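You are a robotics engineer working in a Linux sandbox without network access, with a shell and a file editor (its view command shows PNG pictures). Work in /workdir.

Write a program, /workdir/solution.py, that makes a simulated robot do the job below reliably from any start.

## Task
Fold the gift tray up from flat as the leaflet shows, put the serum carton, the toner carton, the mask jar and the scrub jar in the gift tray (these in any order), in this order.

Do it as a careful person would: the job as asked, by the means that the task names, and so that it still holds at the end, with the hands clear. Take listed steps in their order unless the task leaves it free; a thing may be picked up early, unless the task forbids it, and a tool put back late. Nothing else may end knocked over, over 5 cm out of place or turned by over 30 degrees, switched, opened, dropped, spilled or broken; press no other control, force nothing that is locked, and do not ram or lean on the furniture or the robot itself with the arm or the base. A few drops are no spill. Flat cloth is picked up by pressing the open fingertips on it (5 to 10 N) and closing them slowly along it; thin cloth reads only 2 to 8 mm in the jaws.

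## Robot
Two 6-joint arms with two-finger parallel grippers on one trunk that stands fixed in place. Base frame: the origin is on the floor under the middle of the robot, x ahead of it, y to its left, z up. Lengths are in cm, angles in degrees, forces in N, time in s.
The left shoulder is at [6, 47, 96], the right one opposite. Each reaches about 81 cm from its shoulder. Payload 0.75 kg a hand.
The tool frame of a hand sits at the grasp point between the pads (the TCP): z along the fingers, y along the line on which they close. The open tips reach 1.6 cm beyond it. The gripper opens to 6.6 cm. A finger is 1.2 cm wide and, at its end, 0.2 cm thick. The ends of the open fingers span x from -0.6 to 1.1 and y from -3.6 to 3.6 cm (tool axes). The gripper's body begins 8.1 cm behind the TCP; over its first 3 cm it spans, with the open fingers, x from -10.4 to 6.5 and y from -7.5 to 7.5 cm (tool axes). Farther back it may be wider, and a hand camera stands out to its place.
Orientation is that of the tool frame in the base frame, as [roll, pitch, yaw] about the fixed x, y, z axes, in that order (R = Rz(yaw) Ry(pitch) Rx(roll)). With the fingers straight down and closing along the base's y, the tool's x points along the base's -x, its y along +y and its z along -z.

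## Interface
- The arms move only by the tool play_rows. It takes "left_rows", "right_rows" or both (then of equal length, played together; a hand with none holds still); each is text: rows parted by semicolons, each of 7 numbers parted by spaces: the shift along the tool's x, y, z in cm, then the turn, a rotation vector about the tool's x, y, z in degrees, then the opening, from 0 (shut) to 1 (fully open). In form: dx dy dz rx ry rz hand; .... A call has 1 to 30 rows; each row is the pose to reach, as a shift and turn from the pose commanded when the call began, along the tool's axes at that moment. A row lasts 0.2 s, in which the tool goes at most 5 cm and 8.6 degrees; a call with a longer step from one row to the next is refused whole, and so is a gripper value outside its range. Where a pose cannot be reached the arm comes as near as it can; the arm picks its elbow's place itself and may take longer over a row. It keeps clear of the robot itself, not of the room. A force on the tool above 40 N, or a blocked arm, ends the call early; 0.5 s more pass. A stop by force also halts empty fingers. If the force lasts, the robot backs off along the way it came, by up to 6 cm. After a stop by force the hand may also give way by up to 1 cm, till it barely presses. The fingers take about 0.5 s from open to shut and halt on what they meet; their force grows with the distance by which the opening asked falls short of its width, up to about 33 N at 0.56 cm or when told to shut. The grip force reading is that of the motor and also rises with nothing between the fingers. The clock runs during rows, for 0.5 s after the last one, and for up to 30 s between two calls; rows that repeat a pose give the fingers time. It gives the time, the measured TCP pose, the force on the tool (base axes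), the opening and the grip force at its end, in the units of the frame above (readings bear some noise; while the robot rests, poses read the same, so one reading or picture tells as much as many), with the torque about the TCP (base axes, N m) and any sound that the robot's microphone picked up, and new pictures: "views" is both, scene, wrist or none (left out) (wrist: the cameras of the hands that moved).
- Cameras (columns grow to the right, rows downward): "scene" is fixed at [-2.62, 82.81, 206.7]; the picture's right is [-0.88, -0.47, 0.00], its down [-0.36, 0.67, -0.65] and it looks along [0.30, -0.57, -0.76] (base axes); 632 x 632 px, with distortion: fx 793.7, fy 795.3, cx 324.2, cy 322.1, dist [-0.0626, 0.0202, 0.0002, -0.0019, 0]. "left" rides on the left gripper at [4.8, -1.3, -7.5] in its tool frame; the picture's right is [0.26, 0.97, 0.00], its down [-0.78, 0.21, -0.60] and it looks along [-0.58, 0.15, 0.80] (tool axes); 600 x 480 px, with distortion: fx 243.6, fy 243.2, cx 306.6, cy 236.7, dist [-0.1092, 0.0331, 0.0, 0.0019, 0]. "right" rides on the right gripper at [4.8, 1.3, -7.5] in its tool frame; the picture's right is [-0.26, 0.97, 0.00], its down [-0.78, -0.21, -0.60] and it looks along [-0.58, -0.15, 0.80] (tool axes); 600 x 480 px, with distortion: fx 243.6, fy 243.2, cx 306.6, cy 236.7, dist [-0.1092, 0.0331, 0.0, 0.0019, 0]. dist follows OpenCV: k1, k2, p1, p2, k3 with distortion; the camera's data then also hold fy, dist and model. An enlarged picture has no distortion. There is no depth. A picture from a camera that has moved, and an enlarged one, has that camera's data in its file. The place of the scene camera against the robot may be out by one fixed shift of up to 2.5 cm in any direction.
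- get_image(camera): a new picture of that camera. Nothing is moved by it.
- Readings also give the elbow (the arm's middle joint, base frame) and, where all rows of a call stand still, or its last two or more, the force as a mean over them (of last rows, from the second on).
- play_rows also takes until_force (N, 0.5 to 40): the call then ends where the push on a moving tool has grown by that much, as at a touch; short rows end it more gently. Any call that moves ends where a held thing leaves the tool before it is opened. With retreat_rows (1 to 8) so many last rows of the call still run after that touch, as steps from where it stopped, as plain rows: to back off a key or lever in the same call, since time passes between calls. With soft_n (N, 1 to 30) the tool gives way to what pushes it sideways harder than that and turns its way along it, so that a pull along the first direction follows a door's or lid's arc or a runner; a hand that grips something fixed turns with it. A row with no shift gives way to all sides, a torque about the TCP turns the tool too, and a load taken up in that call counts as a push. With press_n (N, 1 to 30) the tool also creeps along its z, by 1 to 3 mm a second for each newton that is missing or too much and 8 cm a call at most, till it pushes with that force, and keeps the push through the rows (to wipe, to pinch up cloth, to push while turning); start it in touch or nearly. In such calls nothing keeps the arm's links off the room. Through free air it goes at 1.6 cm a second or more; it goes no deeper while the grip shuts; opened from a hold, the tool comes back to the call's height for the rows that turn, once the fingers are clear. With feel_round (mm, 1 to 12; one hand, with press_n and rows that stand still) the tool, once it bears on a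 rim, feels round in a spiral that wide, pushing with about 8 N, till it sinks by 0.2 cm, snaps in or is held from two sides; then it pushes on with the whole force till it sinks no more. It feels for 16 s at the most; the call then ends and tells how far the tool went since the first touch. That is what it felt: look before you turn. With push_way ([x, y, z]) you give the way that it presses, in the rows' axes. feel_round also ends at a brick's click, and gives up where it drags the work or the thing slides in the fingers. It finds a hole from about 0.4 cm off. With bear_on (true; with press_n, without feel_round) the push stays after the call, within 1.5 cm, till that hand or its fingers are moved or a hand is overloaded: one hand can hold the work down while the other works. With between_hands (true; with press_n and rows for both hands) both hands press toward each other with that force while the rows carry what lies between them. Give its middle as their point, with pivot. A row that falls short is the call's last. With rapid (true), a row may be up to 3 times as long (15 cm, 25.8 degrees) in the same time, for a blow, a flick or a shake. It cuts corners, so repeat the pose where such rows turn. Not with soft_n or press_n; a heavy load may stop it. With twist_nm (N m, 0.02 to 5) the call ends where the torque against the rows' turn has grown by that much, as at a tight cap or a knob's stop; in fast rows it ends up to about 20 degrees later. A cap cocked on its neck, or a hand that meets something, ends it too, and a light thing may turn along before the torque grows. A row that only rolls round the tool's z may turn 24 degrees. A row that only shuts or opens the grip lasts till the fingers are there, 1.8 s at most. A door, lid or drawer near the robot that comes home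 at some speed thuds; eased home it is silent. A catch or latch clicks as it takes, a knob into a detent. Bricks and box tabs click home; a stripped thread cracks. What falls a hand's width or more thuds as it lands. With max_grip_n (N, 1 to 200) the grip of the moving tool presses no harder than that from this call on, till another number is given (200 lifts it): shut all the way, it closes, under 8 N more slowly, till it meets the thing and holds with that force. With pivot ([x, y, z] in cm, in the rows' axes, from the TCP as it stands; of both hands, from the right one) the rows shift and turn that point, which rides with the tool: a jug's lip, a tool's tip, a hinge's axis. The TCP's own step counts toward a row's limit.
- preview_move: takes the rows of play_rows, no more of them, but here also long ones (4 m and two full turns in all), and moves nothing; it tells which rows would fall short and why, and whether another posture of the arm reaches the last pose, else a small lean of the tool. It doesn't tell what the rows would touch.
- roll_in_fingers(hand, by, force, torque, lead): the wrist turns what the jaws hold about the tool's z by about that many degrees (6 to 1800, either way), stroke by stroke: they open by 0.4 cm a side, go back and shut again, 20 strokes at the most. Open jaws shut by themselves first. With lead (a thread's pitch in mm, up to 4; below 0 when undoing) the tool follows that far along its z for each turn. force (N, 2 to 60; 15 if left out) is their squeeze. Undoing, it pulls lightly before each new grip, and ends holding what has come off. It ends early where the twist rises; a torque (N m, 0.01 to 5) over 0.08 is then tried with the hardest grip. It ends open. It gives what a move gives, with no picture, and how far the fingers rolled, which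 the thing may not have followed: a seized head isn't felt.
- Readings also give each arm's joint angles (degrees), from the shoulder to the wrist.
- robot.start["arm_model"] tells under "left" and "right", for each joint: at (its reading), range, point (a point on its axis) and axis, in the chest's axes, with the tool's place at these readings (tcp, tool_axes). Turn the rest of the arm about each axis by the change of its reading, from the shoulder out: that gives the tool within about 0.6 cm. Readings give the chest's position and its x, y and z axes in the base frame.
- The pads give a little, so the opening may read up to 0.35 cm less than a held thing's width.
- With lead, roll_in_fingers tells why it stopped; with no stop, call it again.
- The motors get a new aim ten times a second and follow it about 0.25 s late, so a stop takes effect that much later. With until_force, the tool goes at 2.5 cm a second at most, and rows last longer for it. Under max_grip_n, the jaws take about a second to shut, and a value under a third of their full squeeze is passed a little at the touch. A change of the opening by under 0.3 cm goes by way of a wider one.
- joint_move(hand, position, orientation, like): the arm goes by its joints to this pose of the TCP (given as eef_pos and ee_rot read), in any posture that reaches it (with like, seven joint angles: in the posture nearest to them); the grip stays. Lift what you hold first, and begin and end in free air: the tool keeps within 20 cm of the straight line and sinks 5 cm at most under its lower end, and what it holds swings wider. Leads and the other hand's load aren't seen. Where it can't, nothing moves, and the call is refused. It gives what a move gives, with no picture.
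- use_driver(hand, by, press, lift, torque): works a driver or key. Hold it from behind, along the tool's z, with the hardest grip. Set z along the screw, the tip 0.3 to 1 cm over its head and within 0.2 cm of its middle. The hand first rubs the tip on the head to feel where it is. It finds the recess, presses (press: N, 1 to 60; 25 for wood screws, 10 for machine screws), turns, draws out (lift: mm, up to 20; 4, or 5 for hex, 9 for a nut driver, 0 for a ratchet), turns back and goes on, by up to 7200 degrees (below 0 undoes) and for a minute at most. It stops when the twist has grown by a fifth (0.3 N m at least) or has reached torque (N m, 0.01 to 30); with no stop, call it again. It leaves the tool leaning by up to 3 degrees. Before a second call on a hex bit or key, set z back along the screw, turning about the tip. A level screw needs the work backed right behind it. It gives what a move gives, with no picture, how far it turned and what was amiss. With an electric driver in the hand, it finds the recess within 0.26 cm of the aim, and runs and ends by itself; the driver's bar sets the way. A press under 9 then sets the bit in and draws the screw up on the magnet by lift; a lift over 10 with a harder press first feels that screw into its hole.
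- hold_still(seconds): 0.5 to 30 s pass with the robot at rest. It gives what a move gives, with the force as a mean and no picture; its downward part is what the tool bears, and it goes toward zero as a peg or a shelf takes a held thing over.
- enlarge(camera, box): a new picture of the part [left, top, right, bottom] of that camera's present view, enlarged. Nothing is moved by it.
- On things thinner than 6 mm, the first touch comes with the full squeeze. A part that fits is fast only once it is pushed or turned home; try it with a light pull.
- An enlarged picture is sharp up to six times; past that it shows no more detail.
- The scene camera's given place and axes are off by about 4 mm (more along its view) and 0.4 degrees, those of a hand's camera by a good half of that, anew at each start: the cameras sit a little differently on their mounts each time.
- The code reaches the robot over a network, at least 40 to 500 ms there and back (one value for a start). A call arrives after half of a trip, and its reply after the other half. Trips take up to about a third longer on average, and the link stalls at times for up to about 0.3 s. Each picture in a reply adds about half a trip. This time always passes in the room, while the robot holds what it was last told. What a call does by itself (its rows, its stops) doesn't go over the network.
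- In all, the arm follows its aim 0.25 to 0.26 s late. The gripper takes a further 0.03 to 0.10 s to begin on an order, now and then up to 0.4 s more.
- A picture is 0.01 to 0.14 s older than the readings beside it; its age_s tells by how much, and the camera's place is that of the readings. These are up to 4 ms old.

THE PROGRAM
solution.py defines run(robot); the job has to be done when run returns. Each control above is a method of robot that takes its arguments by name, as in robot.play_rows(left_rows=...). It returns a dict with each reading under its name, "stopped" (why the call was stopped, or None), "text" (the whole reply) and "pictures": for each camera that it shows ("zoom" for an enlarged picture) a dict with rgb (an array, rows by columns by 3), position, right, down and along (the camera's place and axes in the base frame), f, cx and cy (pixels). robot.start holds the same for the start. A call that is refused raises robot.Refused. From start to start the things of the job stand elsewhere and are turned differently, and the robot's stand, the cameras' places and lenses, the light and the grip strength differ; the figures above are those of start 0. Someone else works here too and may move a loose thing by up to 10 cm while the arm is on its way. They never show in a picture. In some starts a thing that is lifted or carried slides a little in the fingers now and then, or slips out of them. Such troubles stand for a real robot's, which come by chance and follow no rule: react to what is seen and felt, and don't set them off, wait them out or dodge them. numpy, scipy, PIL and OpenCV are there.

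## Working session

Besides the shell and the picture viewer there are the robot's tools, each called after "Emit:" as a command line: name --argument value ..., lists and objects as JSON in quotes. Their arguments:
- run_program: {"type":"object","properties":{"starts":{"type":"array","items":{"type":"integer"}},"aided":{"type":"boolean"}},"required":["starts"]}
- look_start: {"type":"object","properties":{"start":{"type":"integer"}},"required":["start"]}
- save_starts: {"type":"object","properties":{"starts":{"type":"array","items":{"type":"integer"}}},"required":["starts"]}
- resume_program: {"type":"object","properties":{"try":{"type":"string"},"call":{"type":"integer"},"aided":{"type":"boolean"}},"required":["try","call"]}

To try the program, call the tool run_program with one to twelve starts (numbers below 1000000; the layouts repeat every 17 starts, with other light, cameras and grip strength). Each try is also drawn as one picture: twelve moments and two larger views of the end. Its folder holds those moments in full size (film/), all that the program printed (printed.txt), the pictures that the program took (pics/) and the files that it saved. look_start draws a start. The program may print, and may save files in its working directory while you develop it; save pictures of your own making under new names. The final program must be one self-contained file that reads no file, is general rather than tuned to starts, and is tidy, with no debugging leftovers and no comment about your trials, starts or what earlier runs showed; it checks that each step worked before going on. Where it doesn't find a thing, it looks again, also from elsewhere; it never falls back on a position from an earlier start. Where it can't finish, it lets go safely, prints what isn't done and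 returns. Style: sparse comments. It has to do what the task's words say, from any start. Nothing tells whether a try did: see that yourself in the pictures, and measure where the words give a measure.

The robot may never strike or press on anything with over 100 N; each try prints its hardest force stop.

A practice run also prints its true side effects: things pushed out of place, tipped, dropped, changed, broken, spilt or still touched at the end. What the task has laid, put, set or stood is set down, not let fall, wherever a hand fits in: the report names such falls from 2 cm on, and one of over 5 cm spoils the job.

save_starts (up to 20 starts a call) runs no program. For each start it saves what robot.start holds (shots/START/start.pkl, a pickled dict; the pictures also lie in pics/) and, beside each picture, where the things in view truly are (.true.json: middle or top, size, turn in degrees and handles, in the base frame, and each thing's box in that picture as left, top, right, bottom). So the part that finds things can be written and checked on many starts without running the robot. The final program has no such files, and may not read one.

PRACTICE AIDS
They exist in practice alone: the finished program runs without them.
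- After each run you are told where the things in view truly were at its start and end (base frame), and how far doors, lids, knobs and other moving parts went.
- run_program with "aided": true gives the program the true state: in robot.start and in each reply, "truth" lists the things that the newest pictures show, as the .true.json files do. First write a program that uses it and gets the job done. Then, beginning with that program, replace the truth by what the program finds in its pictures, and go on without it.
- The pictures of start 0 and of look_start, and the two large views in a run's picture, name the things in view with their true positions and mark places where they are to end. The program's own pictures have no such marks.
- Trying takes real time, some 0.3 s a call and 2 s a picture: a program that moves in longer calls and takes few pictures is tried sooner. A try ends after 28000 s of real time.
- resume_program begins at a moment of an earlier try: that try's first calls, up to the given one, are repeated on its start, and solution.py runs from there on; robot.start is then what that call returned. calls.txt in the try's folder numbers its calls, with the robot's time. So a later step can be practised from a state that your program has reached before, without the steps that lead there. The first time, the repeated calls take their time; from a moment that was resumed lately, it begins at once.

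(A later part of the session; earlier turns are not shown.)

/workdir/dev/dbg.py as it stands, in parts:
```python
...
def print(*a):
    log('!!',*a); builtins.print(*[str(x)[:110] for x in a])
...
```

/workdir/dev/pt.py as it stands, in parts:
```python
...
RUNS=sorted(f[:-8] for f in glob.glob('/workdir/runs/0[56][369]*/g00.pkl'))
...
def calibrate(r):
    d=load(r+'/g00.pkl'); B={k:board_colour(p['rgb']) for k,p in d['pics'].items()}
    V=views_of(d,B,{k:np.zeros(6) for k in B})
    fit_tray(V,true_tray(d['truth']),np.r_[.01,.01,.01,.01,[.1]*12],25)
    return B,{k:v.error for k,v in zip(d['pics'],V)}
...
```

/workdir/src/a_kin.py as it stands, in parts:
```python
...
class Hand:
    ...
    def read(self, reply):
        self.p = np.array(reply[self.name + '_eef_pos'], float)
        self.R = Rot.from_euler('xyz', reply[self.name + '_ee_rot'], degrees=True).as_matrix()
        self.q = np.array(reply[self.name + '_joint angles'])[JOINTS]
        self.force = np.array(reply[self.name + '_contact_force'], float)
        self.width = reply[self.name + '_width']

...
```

```bash
cd /workdir && cat src/e_see.py; nproc; free -g
```

```text
# ---------------------------------------------------------------- seeing

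# Tints are log R/G and log B/G, counted from those of the blue board; the third number is a tolerance.
PINK = np.array([0.48, -0.12])
COLOURS = {'board': (0, 0, 0.1), 'serum carton': (-0.11, -0.38, 0.13), 'toner carton': (0.3, 0.08, 0.11),
           'mask jar': (0.19, -0.22, 0.06), 'scrub jar': (0.31, -0.85, 0.3)}
SPREAD = np.array([3, 3, 0.02, 6] + [{'wall': 10, 'ear': 10, 'outer': 12, 'top': 4, 'inner': 6}[hinge[0]] for hinge in HINGES])


def tints(rgb):
    image = cv2.GaussianBlur(rgb.astype(np.float32), (0, 0), 1) + 4
    return np.log(image[..., ::2] / image[..., 1:2]), image.mean(axis=2)


def board_colour(rgb):
    """The tint and brightness of the board, found as the partner of the card's tint."""
    tint, light = tints(rgb)
    lit = light > 30
    counts = cv2.GaussianBlur(np.histogram2d(*tint[lit].T, bins=80, range=[(-0.8, 0.8)] * 2)[0], (0, 0), 1.5)
    pairs = counts[:56, 6:] * counts[24:, :-6]
    guess = 0.02 * np.add(np.unravel_index(pairs.argmax(), pairs.shape), (0, 6)) - 0.79
    board = lit & (np.linalg.norm(tint - guess, axis=2) < 0.1)
    return np.median(tint[board], axis=0), np.median(light[board])


def pick(image, pixels, outside=0):
    x, y = np.moveaxis(np.round(np.clip(pixels, -9, 9999)).astype(int), -1, 0)
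    inside = (x >= 0) & (y >= 0) & (x < image.shape[1]) & (y < image.shape[0])
    return np.where(inside, image[y * inside, x * inside], outside)


def border(mask, beside, count=350):
    """Pixels on the border between a mask and what lies beside it, with their outward normals."""
    soft = cv2.GaussianBlur(mask.astype(np.float32), (0, 0), 2)
    y, x = np.nonzero(mask & ~cv2.erode(mask.astype(np.uint8), np.ones((3, 3))).astype(bool))
    normals = -np.c_[cv2.Sobel(soft, -1, 1, 0)[y, x], cv2.Sobel(soft, -1, 0, 1)[y, x]]
    normals /= np.linalg.norm(normals, axis=1, keepdims=True) + 1e-6
    pixels = np.c_[x, y] + 0.4 * normals
    good = np.nonzero(pick(beside, pixels + 4 * normals, False) & pick(beside, pixels + 6 * normals, False))[0]
    good = good[::len(good) // count + 1]
    return pixels[good], normals[good]


class View:
    """A picture and its camera. The camera's error is a turn about the pivot and a shift; slack is how unsure it is."""

    def __init__(self, picture, board, pivot, error, slack):
        self.position, self.pivot = np.array(picture['position']), pivot
        self.axes = np.array([picture['right'], picture['down'], picture['along']])
        self.f = np.array([picture['f'], picture.get('fy', picture['f'])])
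        self.middle = np.array([picture['cx'], picture['cy']])
        self.dist = np.array(picture.get('dist', np.zeros(5)))
        self.prior = self.error = np.array(error, float)
        self.slack = np.repeat(slack, 3)
        tint, light = tints(picture['rgb'])
        self.tint, self.light, self.unlike = tint - board[0], light / board[1], {}
        self.green = picture['rgb'][..., 1] + 8.0
        pink, aside = np.moveaxis(self.tint @ np.array([PINK, PINK[::-1] * [-1, 1]]).T / (PINK @ PINK), -1, 0)
        self.card = (pink > 0.68) & (abs(aside) < 0.32) & (self.light > 0.42)
        self.clear = ((pink < 0.2) & (self.light > 0.42)) | ((pink < 0.55) & (self.light > 0.95))
        self.border = border(self.card, self.clear)
        self.patches = cv2.connectedComponents(self.card.astype(np.uint8))[1]

    def pose(self, error=None):
        error = self.error if error is None else error
        Q = rotation(error[:3])
        return self.pivot + Q @ (self.position - self.pivot) + error[3:], self.axes @ Q.T

    def project(self, points, error=None):
        position, axes = self.pose(error)
        x, y, z = np.moveaxis((points - position) @ axes.T, -1, 0)
        x, y = x / np.maximum(z, 1), y / np.maximum(z, 1)
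        k1, k2, p1, p2 = self.dist[:4]
        r = x * x + y * y
        k = 1 + k1 * r + k2 * r * r + 2 * (p1 * y + p2 * x)
        return self.middle + self.f * np.stack([x * k + p2 * r, y * k + p1 * r], axis=-1)

    def off_colour(self, name, points):
        """How far the picture at these points is from a thing's colour, in tolerances; nan where it is too dark to tell."""
        if name not in self.unlike:
            off = np.linalg.norm(cv2.GaussianBlur(self.tint, (0, 0), 1) - COLOURS[name][:2], axis=2) / COLOURS[name][2]
            self.unlike[name] = np.where(self.light > 0.45, off, np.nan)
        return pick(self.unlike[name], self.project(points), np.nan)

    def paint(self, polygons):
        mask = np.zeros(self.light.shape, np.uint8)
        for polygon in polygons:
            cv2.fillPoly(mask, [np.round(np.clip(polygon, -3000, 3000) * 4).astype(np.int32)], 1, shift=2)
        return mask.astype(bool)


def rim_spots():
    """Spots round the rim of every panel: their panels' numbers and their places on them."""
    rims = []
    for shape in SHAPES:
        edges = zip(shape, np.roll(shape, -1, axis=0))
        rims.append(np.vstack([np.linspace(a, b, int(np.linalg.norm(b - a) / 0.5) + 1, endpoint=False) for a, b in edges]))
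    return np.concatenate([[number] * len(rim) for number, rim in enumerate(rims)]), np.vstack(rims)


RIM_PANELS, RIM_SPOTS = rim_spots()
RIM_RINGS = [np.nonzero(RIM_PANELS == number)[0] for number in range(len(SHAPES))]


def outline(view, points):
    """Of the rim's points, those on the card's outline in a view: their numbers, pixels and outward normals."""
    pixels = view.project(points)
    normals = np.zeros_like(pixels)
    for ring in RIM_RINGS:
        along = np.roll(pixels[ring], -1, axis=0) - pixels[ring]
        across = along[:, ::-1] * [1, -1]
        normals[ring] = across * np.sign((across * pixels[ring]).sum()) / (np.linalg.norm(along, axis=1, keepdims=True) + 1e-6)
    covered = view.paint(pixels[ring] for ring in RIM_RINGS)
    free = np.nonzero(~pick(covered, pixels + 2.5 * normals, True))[0]
    return free, pixels[free], normals[free]


def fit_tray(views, guess, spread, blur=14):
    """Bends and shifts the tray, and corrects the cameras, until its outline lies on the card's in all views."""
    def rim(vector):
        return Tray.of(vector).place(RIM_PANELS, RIM_SPOTS)

    size = len(spread)
    prior = np.concatenate([guess.vector()] + [view.prior for view in views])
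    slack = np.concatenate([spread] + [view.slack for view in views])
    state = prior.copy()
    for blur in np.geomspace(blur, 2, 12):
        points = rim(state[:size])
        nudged = [rim(state[:size] + step) for step in 0.05 * np.eye(size)]
        H, g = np.diag(slack ** -2.0), (prior - state) / slack ** 2
        for at, view in zip(range(size, len(state), 6), views):
            view.error, (seen, seen_normals) = state[at:at + 6].copy(), view.border
            numbers, pixels, normals = outline(view, points)
            if len(numbers) == 0 or len(seen) == 0:
                continue
            distance, nearest = cKDTree(np.c_[pixels, 2 * blur * normals]).query(np.c_[seen, 2 * blur * seen_normals])
            numbers, pixels, normals = numbers[nearest], pixels[nearest], normals[nearest]
            moved = [view.project(other[numbers]) for other in nudged]
            moved += [view.project(points[numbers], view.error + step) for step in 0.05 * np.eye(6)]
            J = np.zeros((len(seen), len(state)))
            J[:, [*range(size), *range(at, at + 6)]] = ((np.array(moved) - pixels) * normals).sum(axis=2).T / 0.05
            miss = ((seen - pixels) * normals).sum(axis=1)
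            weight = (distance < 3 * blur + 3) / (1 + (miss / blur) ** 2) ** 2 / (4 + blur) ** 2
            H, g = H + J.T * weight @ J, g + J.T @ (weight * miss)
        state += np.linalg.solve(H, g)
    return Tray.of(state[:size])


def misfit(views, tray):
    """The share of the card's area in the views that the tray's outline gets wrong."""
    points, wrong, total = tray.place(RIM_PANELS, RIM_SPOTS), 1000, 1000
    inside = tray.origin + grid((-7, 7), (-12, 12), (5,))[[0, 1, 3, 2]] @ tray.axes.T
    for view in views:
        pixels = view.project(points)
        model = view.paint(pixels[ring] for ring in RIM_RINGS)
        stray = view.card & ~model & (np.bincount(view.patches[model], minlength=view.patches.max() + 1) > 200)[view.patches]
        missing = model & view.clear
        if tray.closed(LEFT) and tray.closed(RIGHT):
            missing &= ~view.paint([view.project(inside)])
        wrong += cv2.erode((stray | missing).astype(np.uint8), np.ones((3, 3))).sum()
        total += (model & view.card).sum()
    return wrong / total


def search_tray(views, tray, reach=14, heights=(0,)):
    """The place nearby at which most of the tray, bent as it is, lies on card in the views."""
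    spots = tray.place(RIM_PANELS, RIM_SPOTS)[::8] - tray.origin
    origins = tray.origin + grid(*[np.arange(-reach, reach + 1, 1.4)] * 2, heights)
    swings = np.arange(-36, 37, 6)
    scores = np.array([sum(pick(view.card * 1 - view.clear, view.project(origins[:, None] + spots @ Rz(swing).T)).sum(axis=1)
                           for view in views) for swing in swings])
    i, j = np.unravel_index(scores.argmax(), scores.shape)
    return Tray(origins[j], tray.yaw + swings[i], tray.angle)


def other_shapes():
    """Ways in which one part of the tray may be bent."""
    shapes = [{hinge: angle} for hinge in WALLS for angle in range(0, 91, 15)] + [raised(FRONT), raised(BACK)]
    shapes += [{ear: angle} for ear in EARS for angle in (-40, -20, 0, 25, 90)]
    return shapes + flap_shapes(LEFT) + flap_shapes(RIGHT)


def follow_tray(views, tray, outcomes, held=False):
    """The tray as the views show it, and its misfit, given where it was and how it may have been bent since."""
    def fitted(start):
        found = fit_tray(views, start, SPREAD * np.r_[[0.05 if held else 1] * 4, np.ones(len(HINGES))]).settled()
        return misfit(views, found), found, [view.error for view in views]

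    guesses = [tray.bent(angles) for angles in (*outcomes, {})]
    fits = [fitted(guess) for guess in guesses]
    if not held and min(fit[0] for fit in fits) > 0.03:
        fits += [fitted(search_tray(views, guess)) for guess in guesses]
    wrong, tray, errors = fits[np.argmin([fit[0] for fit in fits] + 0.0005 * np.arange(len(fits)))]
    for _ in range(0 if held else 4):
        for view, error in zip(views, errors):
            view.error = error
        other = min(map(tray.bent, other_shapes()), key=lambda other: misfit(views, other))
        if misfit(views, other) > wrong - 0.004:
            break
        wrong, tray, errors = fitted(other)
    for ear in EARS:
        if not held and tray.angle['wall', ear[2]] > 65 and tray.angle[ear] > 12 and tray.angle['outer', ear[1]] < 33:
            angle, contrast = ear_angle(views, tray, ear)
            if contrast > 0.09:
                tray.angle[ear] = angle
    return tray, wrong


def ear_angle(views, tray, ear):
    """The angle at which the ear's cut edge, with the light and dark dots of its flutes, shows best, and how well."""
    angles, spots = np.arange(-60, 131, 2.5), np.linspace((0.8, 4.73), (4.1, 4.52), 34)
    edges = np.array([tray.bent({ear: angle}).place(1 + HINGES.index(ear), spots) for angle in angles])
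    score = 0
    for view in views:
        light = np.log(pick(view.green, view.project(edges), 1))
        score += np.median(abs(light[:, 3:] - light[:, :-3]), axis=1) / len(views)
    score = np.convolve(score, np.ones(3) / 3, 'same')
    return angles[score.argmax()], score.max()


def match(view, thing, centres, yaw, margins):
    """For each centre, the share of the thing's outline at which its colour ends; a glancing view counts less."""
    spots, normals = (part @ Rz(yaw).T for part in thing.rim())
    spots, half, score = centres[:, None] + spots, UP * thing.size[2] / 2, 0
    facing = ((view.pose()[0] - spots) * normals).sum(axis=2) > 0
    for margin in margins:
        ends = []
        for rim in spots + half, spots - half:
            inside, outside = (view.off_colour(thing.name, rim + sign * margin * normals) for sign in (-1, 1))
            ends.append(np.nan_to_num(np.clip(2 * (outside - inside), 0, 1) * np.clip(3 - 2 * inside, 0, 1)))
        score += np.maximum(ends[0], ends[1] * facing).mean(axis=1) / len(margins)
    sight = view.position - centres
    return score * np.interp(sight[:, 2] / np.linalg.norm(sight, axis=1), [0.45, 0.68], [0.3, 1])


def locate(views, thing, centres, yaws, level):
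    """The thing as it best fits the views, starting from these centres, and its score in the best view.
    level gives the height of what a thing stands on."""
    def best(centres, yaws, margins):
        scores = np.array([[match(view, thing, centres, yaw, margins) for view in views] for yaw in yaws])
        total = (scores ** 2).sum(axis=1)
        i, j = np.unravel_index(total.argmax(), total.shape)
        return thing.moved(centres[j], yaws[i]), scores[i, :, j].max()

    top = centres + UP * thing.size[2] / 2
    centres = centres[np.any([view.off_colour(thing.name, top) < 1.5 for view in views], axis=0) | (thing.name == 'board')]
    if len(centres) == 0:
        return thing, 0
    found, score = best(centres, [0] if thing.round else yaws, [1])
    for step, swing, margins in (0.35, 4, [0.5, 1]), (0.12, 1.5, [0.2, 0.45, 0.8]):
        middle = np.r_[found.centre[:2], level(found) + thing.size[2] / 2]
        offsets = step * np.arange(-3, 4)
        turns = [0] if thing.round else swing * 10 / max(thing.size) * np.arange(-2, 3)
        found, score = best(middle + grid(offsets, offsets, [0]), found.yaw + np.array(turns), margins)
    return found, score


class Eyes:
    def view(self, camera, around=None, half=28, slack=None):
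        """A new picture of a hand's camera, or of the scene camera enlarged round a place."""
        if camera == SCENE:
            wide = self.rig.robot.start['pictures']['scene']
            x, y, z = np.array([wide['right'], wide['down'], wide['along']]) @ (around - wide['position'])
            size = np.array(wide['rgb'].shape[1::-1]) - 1
            middle = np.clip([wide['cx'] + wide['f'] * x / z, wide['cy'] + wide['f'] * y / z], 0, size)
            box = np.clip([middle - wide['f'] * half / z, middle + wide['f'] * half / z], 0, size)
            picture = self.rig.call('enlarge', camera='scene', box=box.astype(int).ravel().tolist())['pictures']['zoom']
            pivot, slack = np.array(picture['position']), slack or (0.1, 0.15)
        else:
            picture = self.rig.call('get_image', camera=SIDES[camera])['pictures'][SIDES[camera]]
            pivot, slack = self.rig.hands[camera].p, slack or (0.5, 0.15)
        if camera not in self.colours:
            self.colours[camera] = board_colour(picture['rgb'])
        return View(picture, self.colours[camera], pivot, self.errors.get(camera, np.zeros(6)), slack)

    def look_from(self, u=0, v=17, z=20, lean=10, spin=90):
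        ways = {side: self.tip(min(u, 50 - self.tray.origin[0]), side * v, z, self.posture(side, lean, 0, spin), OPEN) for side in SIDES}
        self.rig.move({side: self.route(side, way) for side, way in ways.items()})
        if self.rig.adrift:
            self.rig.adrift = False
            for side, way in ways.items():
                self.rig.jump(side, way)
            self.rig.move({side: [way] for side, way in ways.items()})

    def calibrate(self):
        """Finds the flat blank and, from its outline, how the cameras truly stand; tells whether that worked."""
        self.look_from()
        views = [self.view(SCENE, self.tray.origin, 34, (0.4, 1.3))] + [self.view(side, slack=(3, 0.35)) for side in (LEFT, RIGHT)]
        for view in views:
            view.prior = np.zeros(6)
        tray = fit_tray(views, search_tray(views, self.tray, 16, (-3, 0, 3)), np.r_[3, 3, 2, 6, np.full(len(HINGES), 0.1)], 28)
        if misfit(views, tray) > 0.07:
            return False
        self.tray, self.errors = tray, {camera: view.error for camera, view in zip((SCENE, LEFT, RIGHT), views)}
        return True

    def find_blank(self):
        ahead = np.array(self.rig.robot.start['chest position']) + [44, 0, -21]
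        for shift in (0, 0, 0), (0, 14, 0), (0, -14, 0), (8, 0, 4):
            self.tray, self.colours = Tray(ahead + shift, 0), {}
            if self.calibrate() and self.calibrate():
                return
        raise GiveUp('the blank is not to be seen')

    def look(self):
        """Brings the tray's place and creases up to date; returns the views."""
        for pose in (), (3, 22, 23, 5), (-3, 14, 22, 15):
            self.look_from(*pose)
            views = [self.view(SCENE, self.at(0, 0, 2)), self.view(LEFT), self.view(RIGHT)]
            tray, wrong = follow_tray(views, self.tray, self.outcomes)
            if wrong < 0.09:
                self.tray, self.outcomes = tray, []
                return views
        raise GiveUp('the tray is not to be made out')

    def peek(self, side):
        """Looks at one end flap while the other hand holds the tray."""
        self.go(side, [self.tip(0, side * 19, 16, self.posture(side, 15, 0, 0), OPEN)])
        views = [self.view(SCENE, self.at(0, 0, 2)), self.view(side, slack=(0.8, 0.25))]
        self.tray = follow_tray(views, self.tray, flap_shapes(side)[1:], held=True)[0]

    def level(self, thing):
        """The height of what a thing stands on: the tray's base, the board or the table."""
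        if self.tray.holds(thing):
            return self.tray.origin[2] + CARD
        beside = self.board.distance(thing.outline() * [1, 1, 0] + self.board.centre * UP) > 0
        return self.tray.origin[2] - BOARD[2] * beside.mean()

    def spot(self, views, thing, around, reach):
        """Looks for a thing in the views, within reach of a place, and notes where it is."""
        centres = around * [1, 1, 0] + grid(*[np.arange(-r, r + 1) for r in reach], [self.tray.origin[2] + thing.size[2] / 2])
        found, score = locate(views, thing, centres, np.arange(0, 180, 15), self.level)
        thing.seen = score > 0.4
        if thing.seen:
            thing.centre, thing.yaw = found.centre, found.yaw

    def survey(self, views):
        """Finds the goods whose places are in doubt, from as many places as it takes."""
        for thing in self.goods:
            if not thing.seen and thing.centre is not None:
                self.spot(views, thing, thing.centre, (3, 3))
        for pose in (2, 36, 22, 0), (-6, 30, 21, 0, 0), (8, 30, 21, 0, 0), (0, 42, 24, 0, 30), (0, 14, 22, 5, 30):
            missing = [thing for thing in self.goods if not thing.seen]
            if not missing:
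                break
            self.look_from(*pose)
            views = views + [view for side in SIDES for view in (self.view(SCENE, self.at(2, side * 26, 0)), self.view(side))]
            if self.board is None:
                centres = self.tray.origin + grid(range(-12, 13), range(-12, 13), [-BOARD[2] / 2])
                self.board = locate(views, Thing('board', BOARD), centres, range(-12, 13, 3), lambda _: self.tray.origin[2] - BOARD[2])[0]
            for thing in missing:
                self.spot(views, thing, self.board.centre, (23, 56))

    def inspect(self, side, thing):
        """Finds a thing anew from just above it, as the hand's readings count places."""
        view = self.view(side)
        view.error = np.r_[view.error[:3], -self.rig.hands[side].offset]
        self.spot([view], thing, thing.centre, (12, 12))
        if not thing.seen:
            raise Trouble(f'the {thing.name} is not where it was')
2
               total        used        free      shared  buff/cache   available
Mem:               3           0           3           0           0           3
Swap:              0           0           0
```

```bash
cd /workdir && ls runs | tail -5; ./lg 065_start104 'roll_over|raise_flap|STEP|LOOK|>>|!!|seat' | sed -n '/close the right/,$p' | head -90
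```

```text
064_start13
064_start4
064_start5
065_start104
065_start112
STEP close the right end 1
LOOK v11 t=288 [38.9 6.3 75.5 8.7] w=0.008 rfe=98 | T39.2,5.7,8
LOOK v12 t=309 [37.9 6.4 75.5 11.8] w=0.009 row=21 | row=21 T38.2,5.8,11
STEP slide the tray back 1
LOOK v13 t=328 [38.7 6.6 75.5 -2.6] w=0.008 row=19 | row=18 T39.0,6.0,-3
STEP close the right end 2
[188] raise_flap r [0.1 -23.9 2 ][0.1 -18.2 5.3] w6.58 e[0.1 -0.1 0 ] o-0.6 F[1 1 2.] row=17 T38.8,6.0,-4
[189] raise_flap r [0.1 -20.7 0.2][0.3 -15 3.6] w6.58 e[0.2 -0.2 0.2] o-0.6 F[-7 -12 4.] row=22 T38.8,6.0,-4
[190] raise_flap r [-0.4 -18.4 3.8][-0.3 -12.7 7.2] w6.58 e[-0.3 0.5 0.1] o-0.6 F[-0 -1 -5.] riw=4 row=40 rwt=4 T38.8,6.0,-4
[191] raise_flap r [-0.2 -13.3 7 ][-0.1 -7.6 10.4] w6.58 e[-0.2 0.1 -0.1] o-0.6 F[-6 -7 0.] riw=3 row=88 rwt=4 T38.8,6.0,-4
[192] raise_flap r [-0.2 -11.1 5 ][-0.4 -5.4 8.2] w6.51 e[-0.3 -0.2 -0.1] o-0.6 F[-2 1 8.] riw=9 row=90 rwt=99 T38.8,6.0,-4
[193] raise_flap r [-0.1 -21 12 ][-0.1 -15.3 15.2] w6.59 e[-0.1 -0 -0 ] o-0.6 F[-0 -0 -4.] row=50 rwt=52 T38.8,6.1,-4
LOOK v14 t=370 [38.6 6.6 75.5 -2.7] w=0.016 row=47 rwt=49 riw=7 | row=50 rwt=52 T38.8,6.1,-4
[197] roll_over r [-0 -20.9 4.9][-0 -18.1 6 ] w3.02 e[-0 -0.2 0.2] o-0.6 F[1 2 3.] row=50 rwt=52 T38.8,6.1,-4
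[198] roll_over r [-0.1 -18.7 4.4][-0.1 -12.7 6.9] w6.55 e[-0.1 0 0 ] o-0.6 F[-5 -6 1.] row=79 rwt=55 T38.8,6.1,-4
[199] roll_over r [0 -14.9 3.3][0.1 -8.8 5.8] w6.55 e[0.1 -0 0.1] o-0.6 F[-4 -6 2.] riw=5 row=90 rwt=82 T38.8,6.1,-4
[200] roll_over r [-0.2 -12.9 1.2][-0.2 -10.4 1.1] w2.50 e[-0.2 -0.2 0.7] o-0.6 F[-11 -19 20.] riw=62 row=90 rwt=96 T38.8,6.1,-4
[201] roll_over r [-0.1 -12.8 1.2][-0.1 -11.2 1.2] w1.63 e[-0.1 -0.2 0.7] o-0.6 F[-1 -6 5.] riw=97 row=90 rwt=73 T38.9,6.1,-4
[202] roll_over r [-0.2 -15.3 8.7][-0.2 -8.7 8.7] w6.61 e[-0.2 -0.1 -0.3] o-0.6 F[0 -1 -4.] riw=109 row=90 rwt=70 T38.9,6.2,-4
LOOK v15 t=392 [38.6 6.7 75.5 -3.2] w=0.011 row=91 rwt=88 riw=92 | riw=109 row=90 rwt=70 T38.9,6.2,-4
STEP seat the right tabs 1
[208] seat_tabs r [-0.2 -11.6 6.6] w0.01 e[-0.2 -0.1 0.1] o-0.6 F[1 1 1.] riw=109 row=90 rwt=70 T38.9,6.2,-4
[209] seat_tabs r [-0.2 -11.7 5.2] w0.01 e[-0.2 -0.2 0.1] o-0.6 F[-4 -7 21.] riw=109 row=90 rwt=70 T38.9,6.2,-4
[210] seat_tabs r [-0.2 -11.5 8.8] w0.01 e[-0.2 -0 -0.2] o-0.6 F[-0 0 -3.] riw=109 row=90 rwt=70 T38.9,6.1,-4
LOOK v16 t=401 [38.6 6.7 75.5 -3.4] w=0.011 row=91 rwt=88 riw=92 | riw=109 row=90 rwt=70 T38.9,6.1,-4
STEP close the left end 1
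LOOK v17 t=422 [38.1 7 75.5 -4.5] w=0.011 row=91 rwt=88 riw=92 low=21 | low=21 riw=108 row=90 rwt=70 T38.3,6.5,-5
STEP close the left end 2
[234] raise_flap l [-0 18 5.4][0 23.7 2.1] w6.58 e[0 0 0.1] o-0.4 F[0 -1 2.] low=18 riw=108 row=90 rwt=70 T38.1,6.5,-4
[235] raise_flap l [0.3 14.2 3.8][0.1 19.8 0.4] w6.59 e[0.2 -0.3 0.3] o-0.4 F[-2 4 2.] low=21 riw=108 row=90 rwt=70 T38.1,6.5,-4
[236] raise_flap l [-0.1 12.1 7.1][-0.3 17.8 3.6] w6.58 e[-0.2 -0.7 0.1] o-0.4 F[-1 1 -6.] liw=3 low=39 lwt=4 riw=108 row=90 rwt=70 T38.1,6.5,-4
[237] raise_flap l [-0.1 7.5 10.5][-0.2 13.1 7.1] w6.59 e[-0.2 -0.2 0 ] o-0.4 F[-6 6 2.] liw=4 low=81 lwt=5 riw=108 row=90 rwt=70 T38.1,6.5,-4
[238] raise_flap l [-0.5 4.8 8.4][-0.4 10.4 5.2] w6.45 e[-0.5 -0.4 0.1] o-0.4 F[-0 -4 14.] liw=13 low=86 lwt=96 riw=107 row=90 rwt=70 T38.1,6.5,-4
[239] raise_flap l [-0.1 15.4 15.3][-0.1 21.1 12 ] w6.58 e[-0.1 0.1 0 ] o-0.4 F[-1 0 -4.] low=47 lwt=51 riw=107 row=90 rwt=70 T38.1,6.5,-4
LOOK v18 t=465 [38 7 75.5 -4.2] w=0.022 row=90 rwt=88 riw=92 low=50 lwt=48 liw=5 | low=47 lwt=51 riw=107 row=90 rwt=70 T38.1,6.5,-4
[243] roll_over l [-0.1 17.9 5.9][-0.1 20.6 4.8] w2.97 e[-0.1 -0.1 0.1] o-0.4 F[0 -1 3.] low=47 lwt=51 riw=107 row=90 rwt=70 T38.1,6.5,-4
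[244] roll_over l [-0 12.5 7.1][-0.1 18.6 4.6] w6.60 e[-0.1 -0.2 0.1] o-0.4 F[-4 4 1.] liw=2 low=73 lwt=54 riw=107 row=90 rwt=70 T38.1,6.5,-4
[245] roll_over l [0.1 8.9 5.8][0 15 3.3] w6.60 e[0.1 0.1 0 ] o-0.4 F[-4 4 3.] liw=5 low=90 lwt=83 riw=107 row=90 rwt=70 T38.1,6.5,-4
[246] roll_over l [0.2 10 1.6][0.1 12.5 1.7] w2.44 e[0.1 -0.1 1.2] o-0.4 F[-8 9 25.] liw=57 low=90 lwt=100 riw=107 row=90 rwt=70 T38.1,6.5,-4
[247] roll_over l [0.2 10.1 1.6][0.1 12.5 1.7] w2.34 e[0.1 -0.5 1.1] o-0.4 F[1 -1 9.] liw=63 low=90 lwt=95 riw=107 row=90 rwt=70 T38.1,6.5,-4
[248] roll_over l [-0.4 8.4 8.9][-0.4 14.9 8.9] w6.57 e[-0.4 -0.2 -0.1] o-0.4 F[-1 0 -4.] liw=37 low=52 lwt=57 riw=107 row=90 rwt=70 T38.1,6.5,-4
LOOK v19 t=488 [37.9 7 75.5 -3.5] w=0.014 row=91 rwt=88 riw=92 low=51 lwt=45 liw=72 | liw=37 low=52 lwt=57 riw=107 row=90 rwt=70 T38.1,6.5,-4
STEP close the left end 3
[264] roll_over l [-0.2 12.9 6.7][-0.1 18.1 2.6] w6.60 e[-0.1 0.1 0.1] o-0.4 F[-5 2 2.] liw=38 low=51 lwt=62 riw=106 row=90 rwt=70 T37.8,6.5,-2
[265] roll_over l [0 7.1 8.5][-0.1 12.2 4.4] w6.60 e[-0.1 -0.4 0.2] o-0.4 F[-6 7 3.] liw=37 low=90 lwt=57 riw=106 row=90 rwt=70 T37.8,6.5,-2
 >> stopped in row 17 (left hand): the held thing left the tool; the commanded pose is now the measured one
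[267] roll_over l [-0 10.2 1.2][-0.1 12.5 1.3] w2.34 e[-0 -0 0.8] o-0.4 F[-5 8 15.] liw=73 low=90 lwt=88 riw=106 row=90 rwt=70 T38.0,6.4,-3
[268] roll_over l [0.1 11.6 1.2][0 12.5 1.3] w0.91 e[0.1 0.2 0.7] o-0.4 F[-1 2 3.] liw=111 low=90 lwt=69 riw=106 row=90 rwt=70 T38.0,6.4,-3
[269] roll_over l [0.1 11.6 1.3][0.1 12.6 1.2] w0.98 e[0.1 -0.1 -0.1] o-0.4 F[6 -7 -12.] liw=110 low=90 lwt=70 riw=106 row=90 rwt=70 T37.9,6.5,-3
[270] roll_over l [0.1 11.6 1.8][0.1 12.6 1.8] w1.01 e[0.1 -0.1 0.4] o-0.4 F[4 -4 -6.] liw=103 low=90 lwt=77 riw=106 row=90 rwt=70 T37.9,6.5,-3
 >> heard: click, click
[271] roll_over l [0.2 11.6 1.1][0.2 12.7 1.1] w1.08 e[0.2 -0.1 0.7] o-0.4 F[-2 -1 22.] liw=100 low=90 lwt=80 riw=106 row=90 rwt=70 T37.9,6.5,-3
[272] roll_over l [0.3 8.8 9.2][0.2 15.4 9.2] w6.58 e[0.3 0.2 0.2] o-0.4 F[-0 1 -4.] liw=98 low=90 lwt=81 riw=106 row=90 rwt=70 T37.9,6.5,-3
LOOK v20 t=544 [37.7 7 75.5 -2.1] w=0.014 row=92 rwt=88 riw=92 low=89 lwt=88 liw=92 | liw=98 low=90 lwt=81 riw=106 row=90 rwt=70 T37.9,6.5,-3
STEP seat the left tabs 1
[281] seat_tabs l [0 11.6 6.7] w0.00 e[0 0.1 0.2] o-0.4 F[2 -0 2.] liw=98 low=90 lwt=81 riw=106 row=90 rwt=70 T37.9,6.5,-3
[282] seat_tabs l [-0.1 11.6 5 ] w0.00 e[-0.1 0.1 -0.2] o-0.4 F[1 1 15.] liw=87 low=90 lwt=92 riw=106 row=90 rwt=70 T37.9,6.5,-3
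[283] seat_tabs l [-0.1 11.6 8.8] w0.00 e[-0.1 0.1 -0.2] o-0.4 F[-0 1 -3.] liw=86 low=90 lwt=93 riw=106 row=90 rwt=70 T37.9,6.6,-2
LOOK v21 t=554 [37.7 7.1 75.5 -1.9] w=0.014 row=91 rwt=88 riw=92 low=89 lwt=88 liw=92 | liw=86 low=90 lwt=93 riw=106 row=90 rwt=70 T37.9,6.6,-2
STEP put the scrub jar in the tray 1
LOOK v23 t=585 [37.7 6.9 75.5 -1.8] w=0.014 row=53 rwt=45 riw=72 low=87 lwt=88 liw=92 | liw=86 low=90 lwt=93 riw=64 row=52 rwt=54 T37.9,6.6,-2
STEP close the right end 3
[313] roll_over r [-0.1 -18.2 2.6][-0 -13 6.6] w6.62 e[-0 -0.2 0.1] o-0.6 F[-4 -3 2.] liw=86 low=90 lwt=93 riw=64 row=52 rwt=54 T37.8,6.5,-3
[314] roll_over r [0 -13.1 4.1][0.2 -7.9 8.2] w6.62 e[0.1 -0.5 -0 ] o-0.6 F[-9 -16 7.] liw=86 low=90 lwt=93 riw=64 row=90 rwt=54 T37.8,6.5,-3
 >> stopped in row 17 (right hand): the held thing left the tool; the commanded pose is now the measured one
[316] roll_over r [0 -12.8 0.5][0.1 -10.6 0.4] w2.29 e[0.1 -0.3 0 ] o-0.6 F[-4 -9 5.] liw=86 low=90 lwt=93 riw=87 row=90 rwt=78 T37.9,6.6,-3
[317] roll_over r [0.1 -12.8 0.5][0.1 -11.9 0.4] w0.87 e[0.1 -0.5 -0.1] o-0.6 F[3 2 0.] liw=86 low=90 lwt=93 riw=112 row=90 rwt=68 T37.9,6.6,-3
[318] roll_over r [0 -12.8 1.5][0 -11.7 1.5] w1.10 e[0 -0.1 0.1] o-0.6 F[4 7 -4.] liw=86 low=90 lwt=93 riw=109 row=90 rwt=69 T37.9,6.6,-3
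[319] roll_over r [0 -12.8 1.5][0 -11.9 1.5] w0.88 e[0 -0.1 0.1] o-0.6 F[4 5 1.] liw=86 low=90 lwt=93 riw=105 row=90 rwt=76 T37.9,6.6,-3
 >> heard: click, click
[320] roll_over r [0.1 -12.7 1.4][0.1 -11.8 1.4] w0.89 e[0.1 -0.1 0.9] o-0.6 F[-1 -2 29.] liw=86 low=90 lwt=93 riw=100 row=90 rwt=80 T37.9,6.6,-3
[321] roll_over r [0 -15.2 9.1][0 -8.6 9.1] w6.60 e[0 0 0.1] o-0.6 F[0 0 -2.] liw=86 low=90 lwt=93 riw=99 row=90 rwt=80 T37.9,6.6,-3
LOOK v24 t=640 [37.6 7.1 75.5 -2.4] w=0.015 row=91 rwt=88 riw=92 low=90 lwt=88 liw=92 | liw=86 low=90 lwt=93 riw=99 row=90 rwt=80 T37.9,6.6,-3
STEP put the mask jar in the tray 1
LOOK v26 t=672 [37.6 7.1 75.5 -2.4] w=0.015 row=92 rwt=88 riw=92 low=90 lwt=88 liw=92 | liw=86 low=90 lwt=93 riw=99 row=90 rwt=80 T37.9,6.6,-3
STEP put the toner carton in the tray 1
LOOK v28 t=704 [37.6 7.1 75.5 -2.4] w=0.018 row=92 rwt=88 riw=92 low=90 lwt=88 liw=92 | liw=86 low=90 lwt=93 riw=99 row=90 rwt=80 T37.9,6.6,-3
STEP put the serum carton in the tray 1
LOOK v30 t=733 [37.6 7.1 75.5 -2.4] w=0.021 row=92 rwt=88 riw=92 low=90 lwt=88 liw=92 | liw=86 low=90 lwt=93 riw=99 row=90 rwt=80 T37.9,6.6,-3
!! The tray is folded and packed.
```

```bash
cd /workdir && ./lg 065_start112 'roll_over|STEP|LOOK|>>|!!|seat' | sed -n '/close the right/,/put the/p' | head -70
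```

```text
STEP close the right end 1
LOOK v17 t=323 [40.9 3.3 75.1 5.8] w=0.009 | rfe=83 T40.9,3.2,6
LOOK v18 t=344 [40.7 3.1 75.1 6.8] w=0.009 row=16 | row=15 T40.6,3.0,7
STEP close the right end 2
LOOK v19 t=385 [40.7 3.1 75.1 6.8] w=0.019 row=46 rwt=49 riw=6 | row=47 rwt=50 T40.6,3.0,7
[211] roll_over r [-0 -20.8 4.7][-0 -18 5.8] w2.99 e[-0 0 0.] o-0.6 F[0 2 1.] row=47 rwt=50 T40.6,3.0,7
[212] roll_over r [-0 -18.7 4.4][0 -12.7 6.9] w6.54 e[-0 0 0.] o-0.6 F[-4 -5 1.] row=74 rwt=53 T40.6,3.0,7
[213] roll_over r [0.1 -15 3.3][0.1 -8.9 5.7] w6.55 e[0.1 -0.1 0.1] o-0.6 F[-4 -5 3.] riw=5 row=90 rwt=78 T40.6,3.0,7
 >> stopped in row 16 (right hand): the held thing left the tool; the commanded pose is now the measured one
[215] roll_over r [0.3 -12.4 1.8][0.3 -9.9 1.7] w2.46 e[0.3 0.3 1.3] o-0.6 F[-4 -9 20.] riw=58 row=90 rwt=99 T40.6,3.1,7
[216] roll_over r [0.3 -12.4 1.8][0.3 -10.3 1.8] w2.10 e[0.2 0.5 1.2] o-0.6 F[4 5 4.] riw=71 row=89 rwt=91 T40.6,3.1,7
[217] roll_over r [-0.4 -15 8.9][-0.4 -8.4 8.9] w6.62 e[-0.4 0.2 -0.1] o-0.6 F[-1 0 -4.] riw=39 row=51 rwt=56 T40.6,3.1,7
LOOK v20 t=410 [40.6 3 75.1 6.6] w=0.013 row=52 rwt=45 riw=71 | riw=39 row=51 rwt=56 T40.6,3.1,7
STEP close the right end 3
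[236] roll_over r [-0.1 -18.1 2.5][-0 -12.9 6.6] w6.60 e[-0 -0.1 0 ] o-0.6 F[-5 -3 3.] riw=39 row=48 rwt=56 T40.6,3.1,6
[237] roll_over r [0 -12.6 4.3][0.2 -7.5 8.5] w6.60 e[0.1 0 0.2] o-0.6 F[-6 -10 3.] riw=39 row=90 rwt=56 T40.6,3.1,6
 >> stopped in row 16 (right hand): the held thing left the tool; the commanded pose is now the measured one
[239] roll_over r [-0.3 -12.3 0.4][-0.3 -10 0.4] w2.30 e[-0.3 0.2 -0.1] o-0.6 F[-3 -6 6.] riw=80 row=90 rwt=84 T40.6,3.1,6
[240] roll_over r [-0.3 -12.3 0.5][-0.3 -11.4 0.4] w0.87 e[-0.3 -0.1 -0.1] o-0.6 F[5 6 -4.] riw=110 row=90 rwt=71 T40.6,3.1,6
[241] roll_over r [-0.4 -12.4 1.2][-0.5 -11.3 1.2] w1.14 e[-0.5 0.3 -0.2] o-0.6 F[6 9 -4.] riw=102 row=90 rwt=78 T40.6,3.1,6
[242] roll_over r [-0.3 -12.3 1.3][-0.3 -11.4 1.3] w0.95 e[-0.4 0.3 -0.1] o-0.6 F[6 9 1.] riw=101 row=90 rwt=80 T40.6,3.1,6
 >> heard: click, click
[243] roll_over r [-0.4 -12.3 0.3][-0.4 -11.4 0.3] w0.95 e[-0.4 0.3 -0.2] o-0.6 F[2 4 19.] riw=99 row=90 rwt=82 T40.6,3.1,6
[244] roll_over r [-0.1 -15.5 8.9][-0.1 -8.9 8.9] w6.58 e[-0.1 -0.3 -0.1] o-0.6 F[1 -1 -3.] riw=97 row=90 rwt=82 T40.6,3.1,6
LOOK v21 t=461 [40.6 3.1 75.1 6.2] w=0.012 row=91 rwt=88 riw=92 | riw=97 row=90 rwt=82 T40.6,3.1,6
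STEP seat the right tabs 1
[253] seat_tabs r [-0 -11.5 6.4] w0.00 e[-0 -0 -0.1] o-0.6 F[1 0 2.] riw=97 row=90 rwt=82 T40.6,3.1,6
[254] seat_tabs r [-0.1 -11.5 5.4] w0.00 e[-0.1 0 0.2] o-0.6 F[2 -1 22.] riw=87 row=90 rwt=92 T40.6,3.1,6
[255] seat_tabs r [-0.1 -11.5 8.8] w0.00 e[-0.1 -0 -0.2] o-0.6 F[0 0 -3.] riw=87 row=90 rwt=92 T40.5,3.1,6
LOOK v22 t=471 [40.5 3.1 75.1 6.1] w=0.012 row=91 rwt=88 riw=92 | riw=87 row=90 rwt=92 T40.5,3.1,6
STEP close the left end 1
LOOK v23 t=493 [39.5 3.3 75.1 2.4] w=0.011 row=92 rwt=88 riw=92 low=21 | low=21 riw=87 row=90 rwt=92 T39.4,3.2,2
STEP close the left end 2
LOOK v24 t=534 [39.5 3.3 75.1 2.4] w=0.019 row=91 rwt=88 riw=92 low=45 lwt=49 liw=6 | low=86 lwt=51 riw=87 row=90 rwt=92 T39.4,3.2,3
[288] roll_over l [0 17.9 5.9][0 20.7 4.8] w3.02 e[0 -0.1 0.1] o-0.1 F[-0 0 2.] low=47 lwt=51 riw=87 row=90 rwt=92 T39.4,3.2,3
[289] roll_over l [0 12.7 7 ][0 18.8 4.5] w6.58 e[0 0 0.1] o-0.1 F[-3 4 2.] low=73 lwt=54 riw=87 row=90 rwt=92 T39.4,3.2,3
[290] roll_over l [0.1 8.9 5.7][0.1 15 3.2] w6.58 e[0.1 0.1 0 ] o-0.1 F[-5 4 3.] liw=5 low=90 lwt=81 riw=87 row=90 rwt=92 T39.4,3.2,3
[291] roll_over l [-0.2 9.6 0.8][-0.3 12.2 0.8] w2.60 e[-0.2 -0.4 0.4] o-0.1 F[-3 5 13.] liw=67 low=90 lwt=92 riw=87 row=90 rwt=92 T39.4,3.2,3
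[292] roll_over l [-0.2 11.4 0.9][-0.2 12.2 0.9] w0.86 e[-0.2 -0 0.4] o-0.1 F[-0 2 3.] liw=110 low=90 lwt=70 riw=87 row=90 rwt=92 T39.4,3.2,3
 >> heard: click, click
[293] roll_over l [-0.3 11.2 1.2][-0.3 12.3 1.2] w1.12 e[-0.3 -0.4 -0.2] o-0.1 F[4 -7 -4.] liw=99 low=90 lwt=80 riw=87 row=90 rwt=92 T39.4,3.2,3
[294] roll_over l [-0.2 11.4 1.3][-0.2 12.3 1.3] w0.92 e[-0.2 -0.4 -0.1] o-0.1 F[2 -4 -2.] liw=99 low=90 lwt=81 riw=87 row=90 rwt=92 T39.4,3.2,3
[295] roll_over l [-0.3 11.4 0.2][-0.3 12.3 0.2] w0.90 e[-0.2 -0.4 -0.3] o-0.1 F[0 -5 14.] liw=97 low=90 lwt=83 riw=87 row=90 rwt=92 T39.4,3.2,3
[296] roll_over l [-0 8.6 8.9][-0 15.1 8.9] w6.55 e[-0 -0 -0.1] o-0.1 F[0 1 -3.] liw=96 low=90 lwt=83 riw=87 row=90 rwt=92 T39.4,3.3,3
LOOK v25 t=563 [39.4 3.3 75.1 2.8] w=0.016 row=91 rwt=88 riw=92 low=90 lwt=88 liw=92 | liw=96 low=90 lwt=83 riw=87 row=90 rwt=92 T39.4,3.3,3
STEP seat the left tabs 1
[302] seat_tabs l [-0 11.5 6.5] w0.00 e[-0 -0 0.] o-0.1 F[0 -0 2.] liw=96 low=90 lwt=83 riw=87 row=90 rwt=92 T39.4,3.3,3
[303] seat_tabs l [-0.1 11.5 5.1] w0.00 e[-0.1 0 -0.1] o-0.1 F[-1 2 19.] liw=85 low=90 lwt=94 riw=87 row=90 rwt=92 T39.4,3.3,3
[304] seat_tabs l [-0 11.5 8.9] w0.00 e[-0 0 -0.1] o-0.1 F[0 1 -3.] liw=85 low=90 lwt=94 riw=87 row=90 rwt=92 T39.4,3.3,3
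LOOK v26 t=573 [39.4 3.4 75.1 2.9] w=0.016 row=92 rwt=88 riw=92 low=91 lwt=88 liw=92 | liw=85 low=90 lwt=94 riw=87 row=90 rwt=92 T39.4,3.3,3
STEP put the scrub jar in the tray 1
```

```bash
cd /workdir && grep -h CAL runs/06[45]*/log.txt | cut -c1-200; cat dev/pt.py | head -70; cat runs/065_start104/calls.txt | sed -n '1,6p;195,203p' | cut -c1-150; ls runs/065_start104 | head -20
```

```text
CAL True [49.6  6.3 75.4  0.7] [ 0.2  0.1  0.3 -0.6  1.3  0.2] [ 2.2 -2.3 -4.1  0.1 -0.1 -0.2] [-1.2  0.4  2.2 -0.   0.1  0.1]  T50.0,5.8,0
CAL True [49.8  6.3 75.4  0.6] [ 0.2  0.1  0.2 -0.5  1.5  0.1] [ 3.  -2.2 -4.   0.1 -0.1 -0.3] [-1.2  0.5  1.6 -0.   0.1  0.2]  T50.0,5.8,0
CAL True [39.5  6.3 75.5  0.8] [ 0.2  0.1  0.2 -0.5  1.7  0.1] [ 2.8 -2.3 -4.3  0.1 -0.1 -0.3] [-1.1  0.3  2.  -0.   0.   0.2]  T39.8,5.7,0
CAL True [40.1  2.4 75.  -1. ] [-0.1  0.   0.   0.3 -0.1 -0.2] [ 2.1 -0.4 -1.1 -0.   0.2 -0.2] [ 0.8  1.9 -3.7 -0.  -0.1  0.1]  T39.9,2.4,-1
CAL True [40.   2.5 75.1 -1. ] [-0.1  0.   0.1  0.2 -0.  -0.2] [ 2.1 -0.1 -1.1  0.   0.2 -0.1] [ 0.7  2.2 -3.8 -0.  -0.2  0.1]  T39.9,2.4,-1
# perception test helpers
import pickle,glob,sys,time
exec(''.join(open(f'/workdir/src/{n}.py').read() for n in ('a_kin','b_model','e_see')))
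np.set_printoptions(precision=1, suppress=True, linewidth=220)
KEYS={'front wall':('wall',-1),'back wall':('wall',1)}
for s,n in SIDES.items():
    KEYS.update({n+' front ear':('ear',s,-1),n+' back ear':('ear',s,1),n+' outer wall':('outer',s),n+' wall top':('top',s),n+' inner wall':('inner',s)})
def true_tray(tr):
    T=tr['gift tray']; t=Tray([*T['centre'][:2],74.8],T['yaw']+90)
    for n,k in KEYS.items(): t.angle[k]=tr.get('gift tray '+n,{}).get('now',0)
    return t
def load(f): return pickle.load(open(f,'rb'))
def draw(view,rgb,tray=None,cls=False):
    im=(255*(rgb/255)**0.7).astype(np.uint8)
    if cls:
        im=im//2; im[view.card]+=np.uint8([120,0,0]); im[view.clear]+=np.uint8([0,0,120])
        for p in border(view.card,view.clear)[0]: im[int(p[1]),int(p[0])]=255
    if tray is not None:
        px=view.project(tray.place(RIM_PANELS,RIM_SPOTS))
        for r in RIM_RINGS: cv2.polylines(im,[np.round(np.clip(px[r],-3000,3000)).astype(np.int32)],True,(0,255,0),1)
    return im
def sheet(ims,W,C,out='/tmp/m.png'):
    L=[]
    for im in ims:
        h=int(W*.8); s=min(W/im.shape[1],h/im.shape[0]); im=cv2.resize(im,None,fx=s,fy=s,interpolation=cv2.INTER_AREA)
        L.append(np.pad(im,((0,h-im.shape[0]),(0,W-im.shape[1]),(0,0))))
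    while len(L)%C: L.append(L[0]*0)
    cv2.imwrite(out,np.vstack([np.hstack(L[i:i+C]) for i in range(0,len(L),C)])[:,:,::-1])
RUNS=sorted(f[:-8] for f in glob.glob('/workdir/runs/0[56][369]*/g00.pkl'))
NAMES=('serum carton','toner carton','mask jar','scrub jar')
def calibrate(r):
    d=load(r+'/g00.pkl'); B={k:board_colour(p['rgb']) for k,p in d['pics'].items()}
    V=views_of(d,B,{k:np.zeros(6) for k in B})
    fit_tray(V,true_tray(d['truth']),np.r_[.01,.01,.01,.01,[.1]*12],25)
    return B,{k:v.error for k,v in zip(d['pics'],V)}
def views_of(d,B,E,slack=((0.4,1.5),(3,0.6))):
    return [View(p,B[k],d['hands'][k][0] if k!='scene' else p['position'],E[k],slack[k!='scene']) for k,p in d['pics'].items()]
def true_thing(tr,n):
    t=tr[n]; return Thing(n,t['size'],np.array(t['centre']),t['yaw'])
1 4.4 s play_rows
2 5.2 s joint_move
3 6.1 s joint_move
4 6.9 s play_rows
5 7.1 s enlarge
6 7.5 s get_image
195 369.9 s enlarge
196 370.2 s get_image
197 373.2 s play_rows
198 374.8 s play_rows
199 377.1 s play_rows
200 381.2 s play_rows
201 383.3 s play_rows
202 385.9 s play_rows
203 388.0 s play_rows
calls.txt
film
film.png
log.txt
pics
printed.txt
solution.py
v001.pkl
v002.pkl
v003.pkl
v004.pkl
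v005.pkl
v006.pkl
v007.pkl
v008.pkl
v009.pkl
v010.pkl
v011.pkl
v012.pkl
v013.pkl
```

```bash
cd /workdir && cat > /tmp/c1.py <<'E'
exec(open('/workdir/dev/pt.py').read())
L=[];Rr=[]
for r in RUNS:
    try: B,E=calibrate(r)
    except Exception as e: print(r,e); continue
    print(r.split('/')[-1],E['left'],E['right']); L.append(E['left']);Rr.append(E['right'])
print(np.mean(L,0),np.std(L,0),np.mean(Rr,0),np.std(Rr,0))
E
python3 /tmp/c1.py
```

```text
Traceback (most recent call last):
  File "/tmp/c1.py", line 6, in <module>
    print(r.split('/')[-1],E['left'],E['right']); L.append(E['left']);Rr.append(E['right'])
                           ~^^^^^^^^
KeyError: 'left'
```

```bash
cd /workdir && cat > /tmp/c1.py <<'E'
exec(open('/workdir/dev/pt.py').read())
for r in RUNS:
    B,E=calibrate(r)
    print(r.split('/')[-1],*[f'{k}{v}' for k,v in E.items() if k!='scene'])
E
python3 /tmp/c1.py
```

```text
056_start12 1[-3.3 -0.5  3.4 -0.  -0.3 -0.1] -1[-1.1  0.4 -1.3  0.  -0.2 -0.1]
056_start2 1[ 2.8 -2.6 -4.5  0.2  0.1 -0.2] -1[-1.7  0.4  1.1 -0.  -0.1 -0.3]
056_start7 1[-1.4  0.1 -3.7  0.1 -0.7 -0.4] -1[ 0.   2.1 -0.9 -0.2 -0.2 -0.1]
056_start9 1[ 2.7 -0.5 -0.   0.2  0.2 -0.6] -1[-0.8 -0.1 -1.  -0.   0.1 -0.4]
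059_start0 1[-3.7  0.4  0.3  0.  -0.1  0.2] -1[ 0.7 -0.2 -1.6  0.   0.1  0. ]
059_start13 1[-1.5 -1.6 -2.5  0.  -0.3 -0.2] -1[ 1.3  0.1  0.7  0.1  0.3 -0. ]
059_start3 1[ 1.6  0.4  1.4  0.   0.  -0.3] -1[-1.1  0.2 -1.1  0.  -0.  -0.3]
059_start4 1[ 2.1 -2.4 -2.5  0.2 -0.5 -0.4] -1[-1.  -1.4 -3.8  0.2  0.3 -0.5]
059_start6 1[ 0.5  0.1  0.8  0.   0.1 -0.3] -1[-1.1 -3.5  3.   0.3  0.4 -0.4]
059_start9 1[ 2.7 -0.5 -0.   0.2  0.2 -0.6] -1[-0.8 -0.1 -1.  -0.   0.1 -0.4]
063_start0 1[-3.7  0.4  0.3 -0.  -0.1  0.2] -1[ 0.7 -0.1 -1.6  0.   0.1  0. ]
063_start10 1[ 1.4 -0.  -1.5  0.1  0.1 -0.2] -1[ 0.5  2.7 -3.8 -0.2 -0.3  0. ]
063_start13 1[-1.5 -1.6 -2.4  0.  -0.3 -0.1] -1[ 1.3  0.1  0.6  0.1  0.2 -0. ]
063_start15 1[-1.3  1.4 -1.3 -0.1 -0.  -0.1] -1[-2.5 -0.3  2.2  0.   0.3 -0.7]
063_start3 1[ 1.6  0.5  1.5  0.  -0.  -0.3] -1[-1.1  0.3 -1.2  0.  -0.  -0.3]
063_start4 1[ 2.1 -2.5 -2.5  0.2 -0.6 -0.4] -1[-0.9 -1.4 -3.8  0.3  0.3 -0.5]
```

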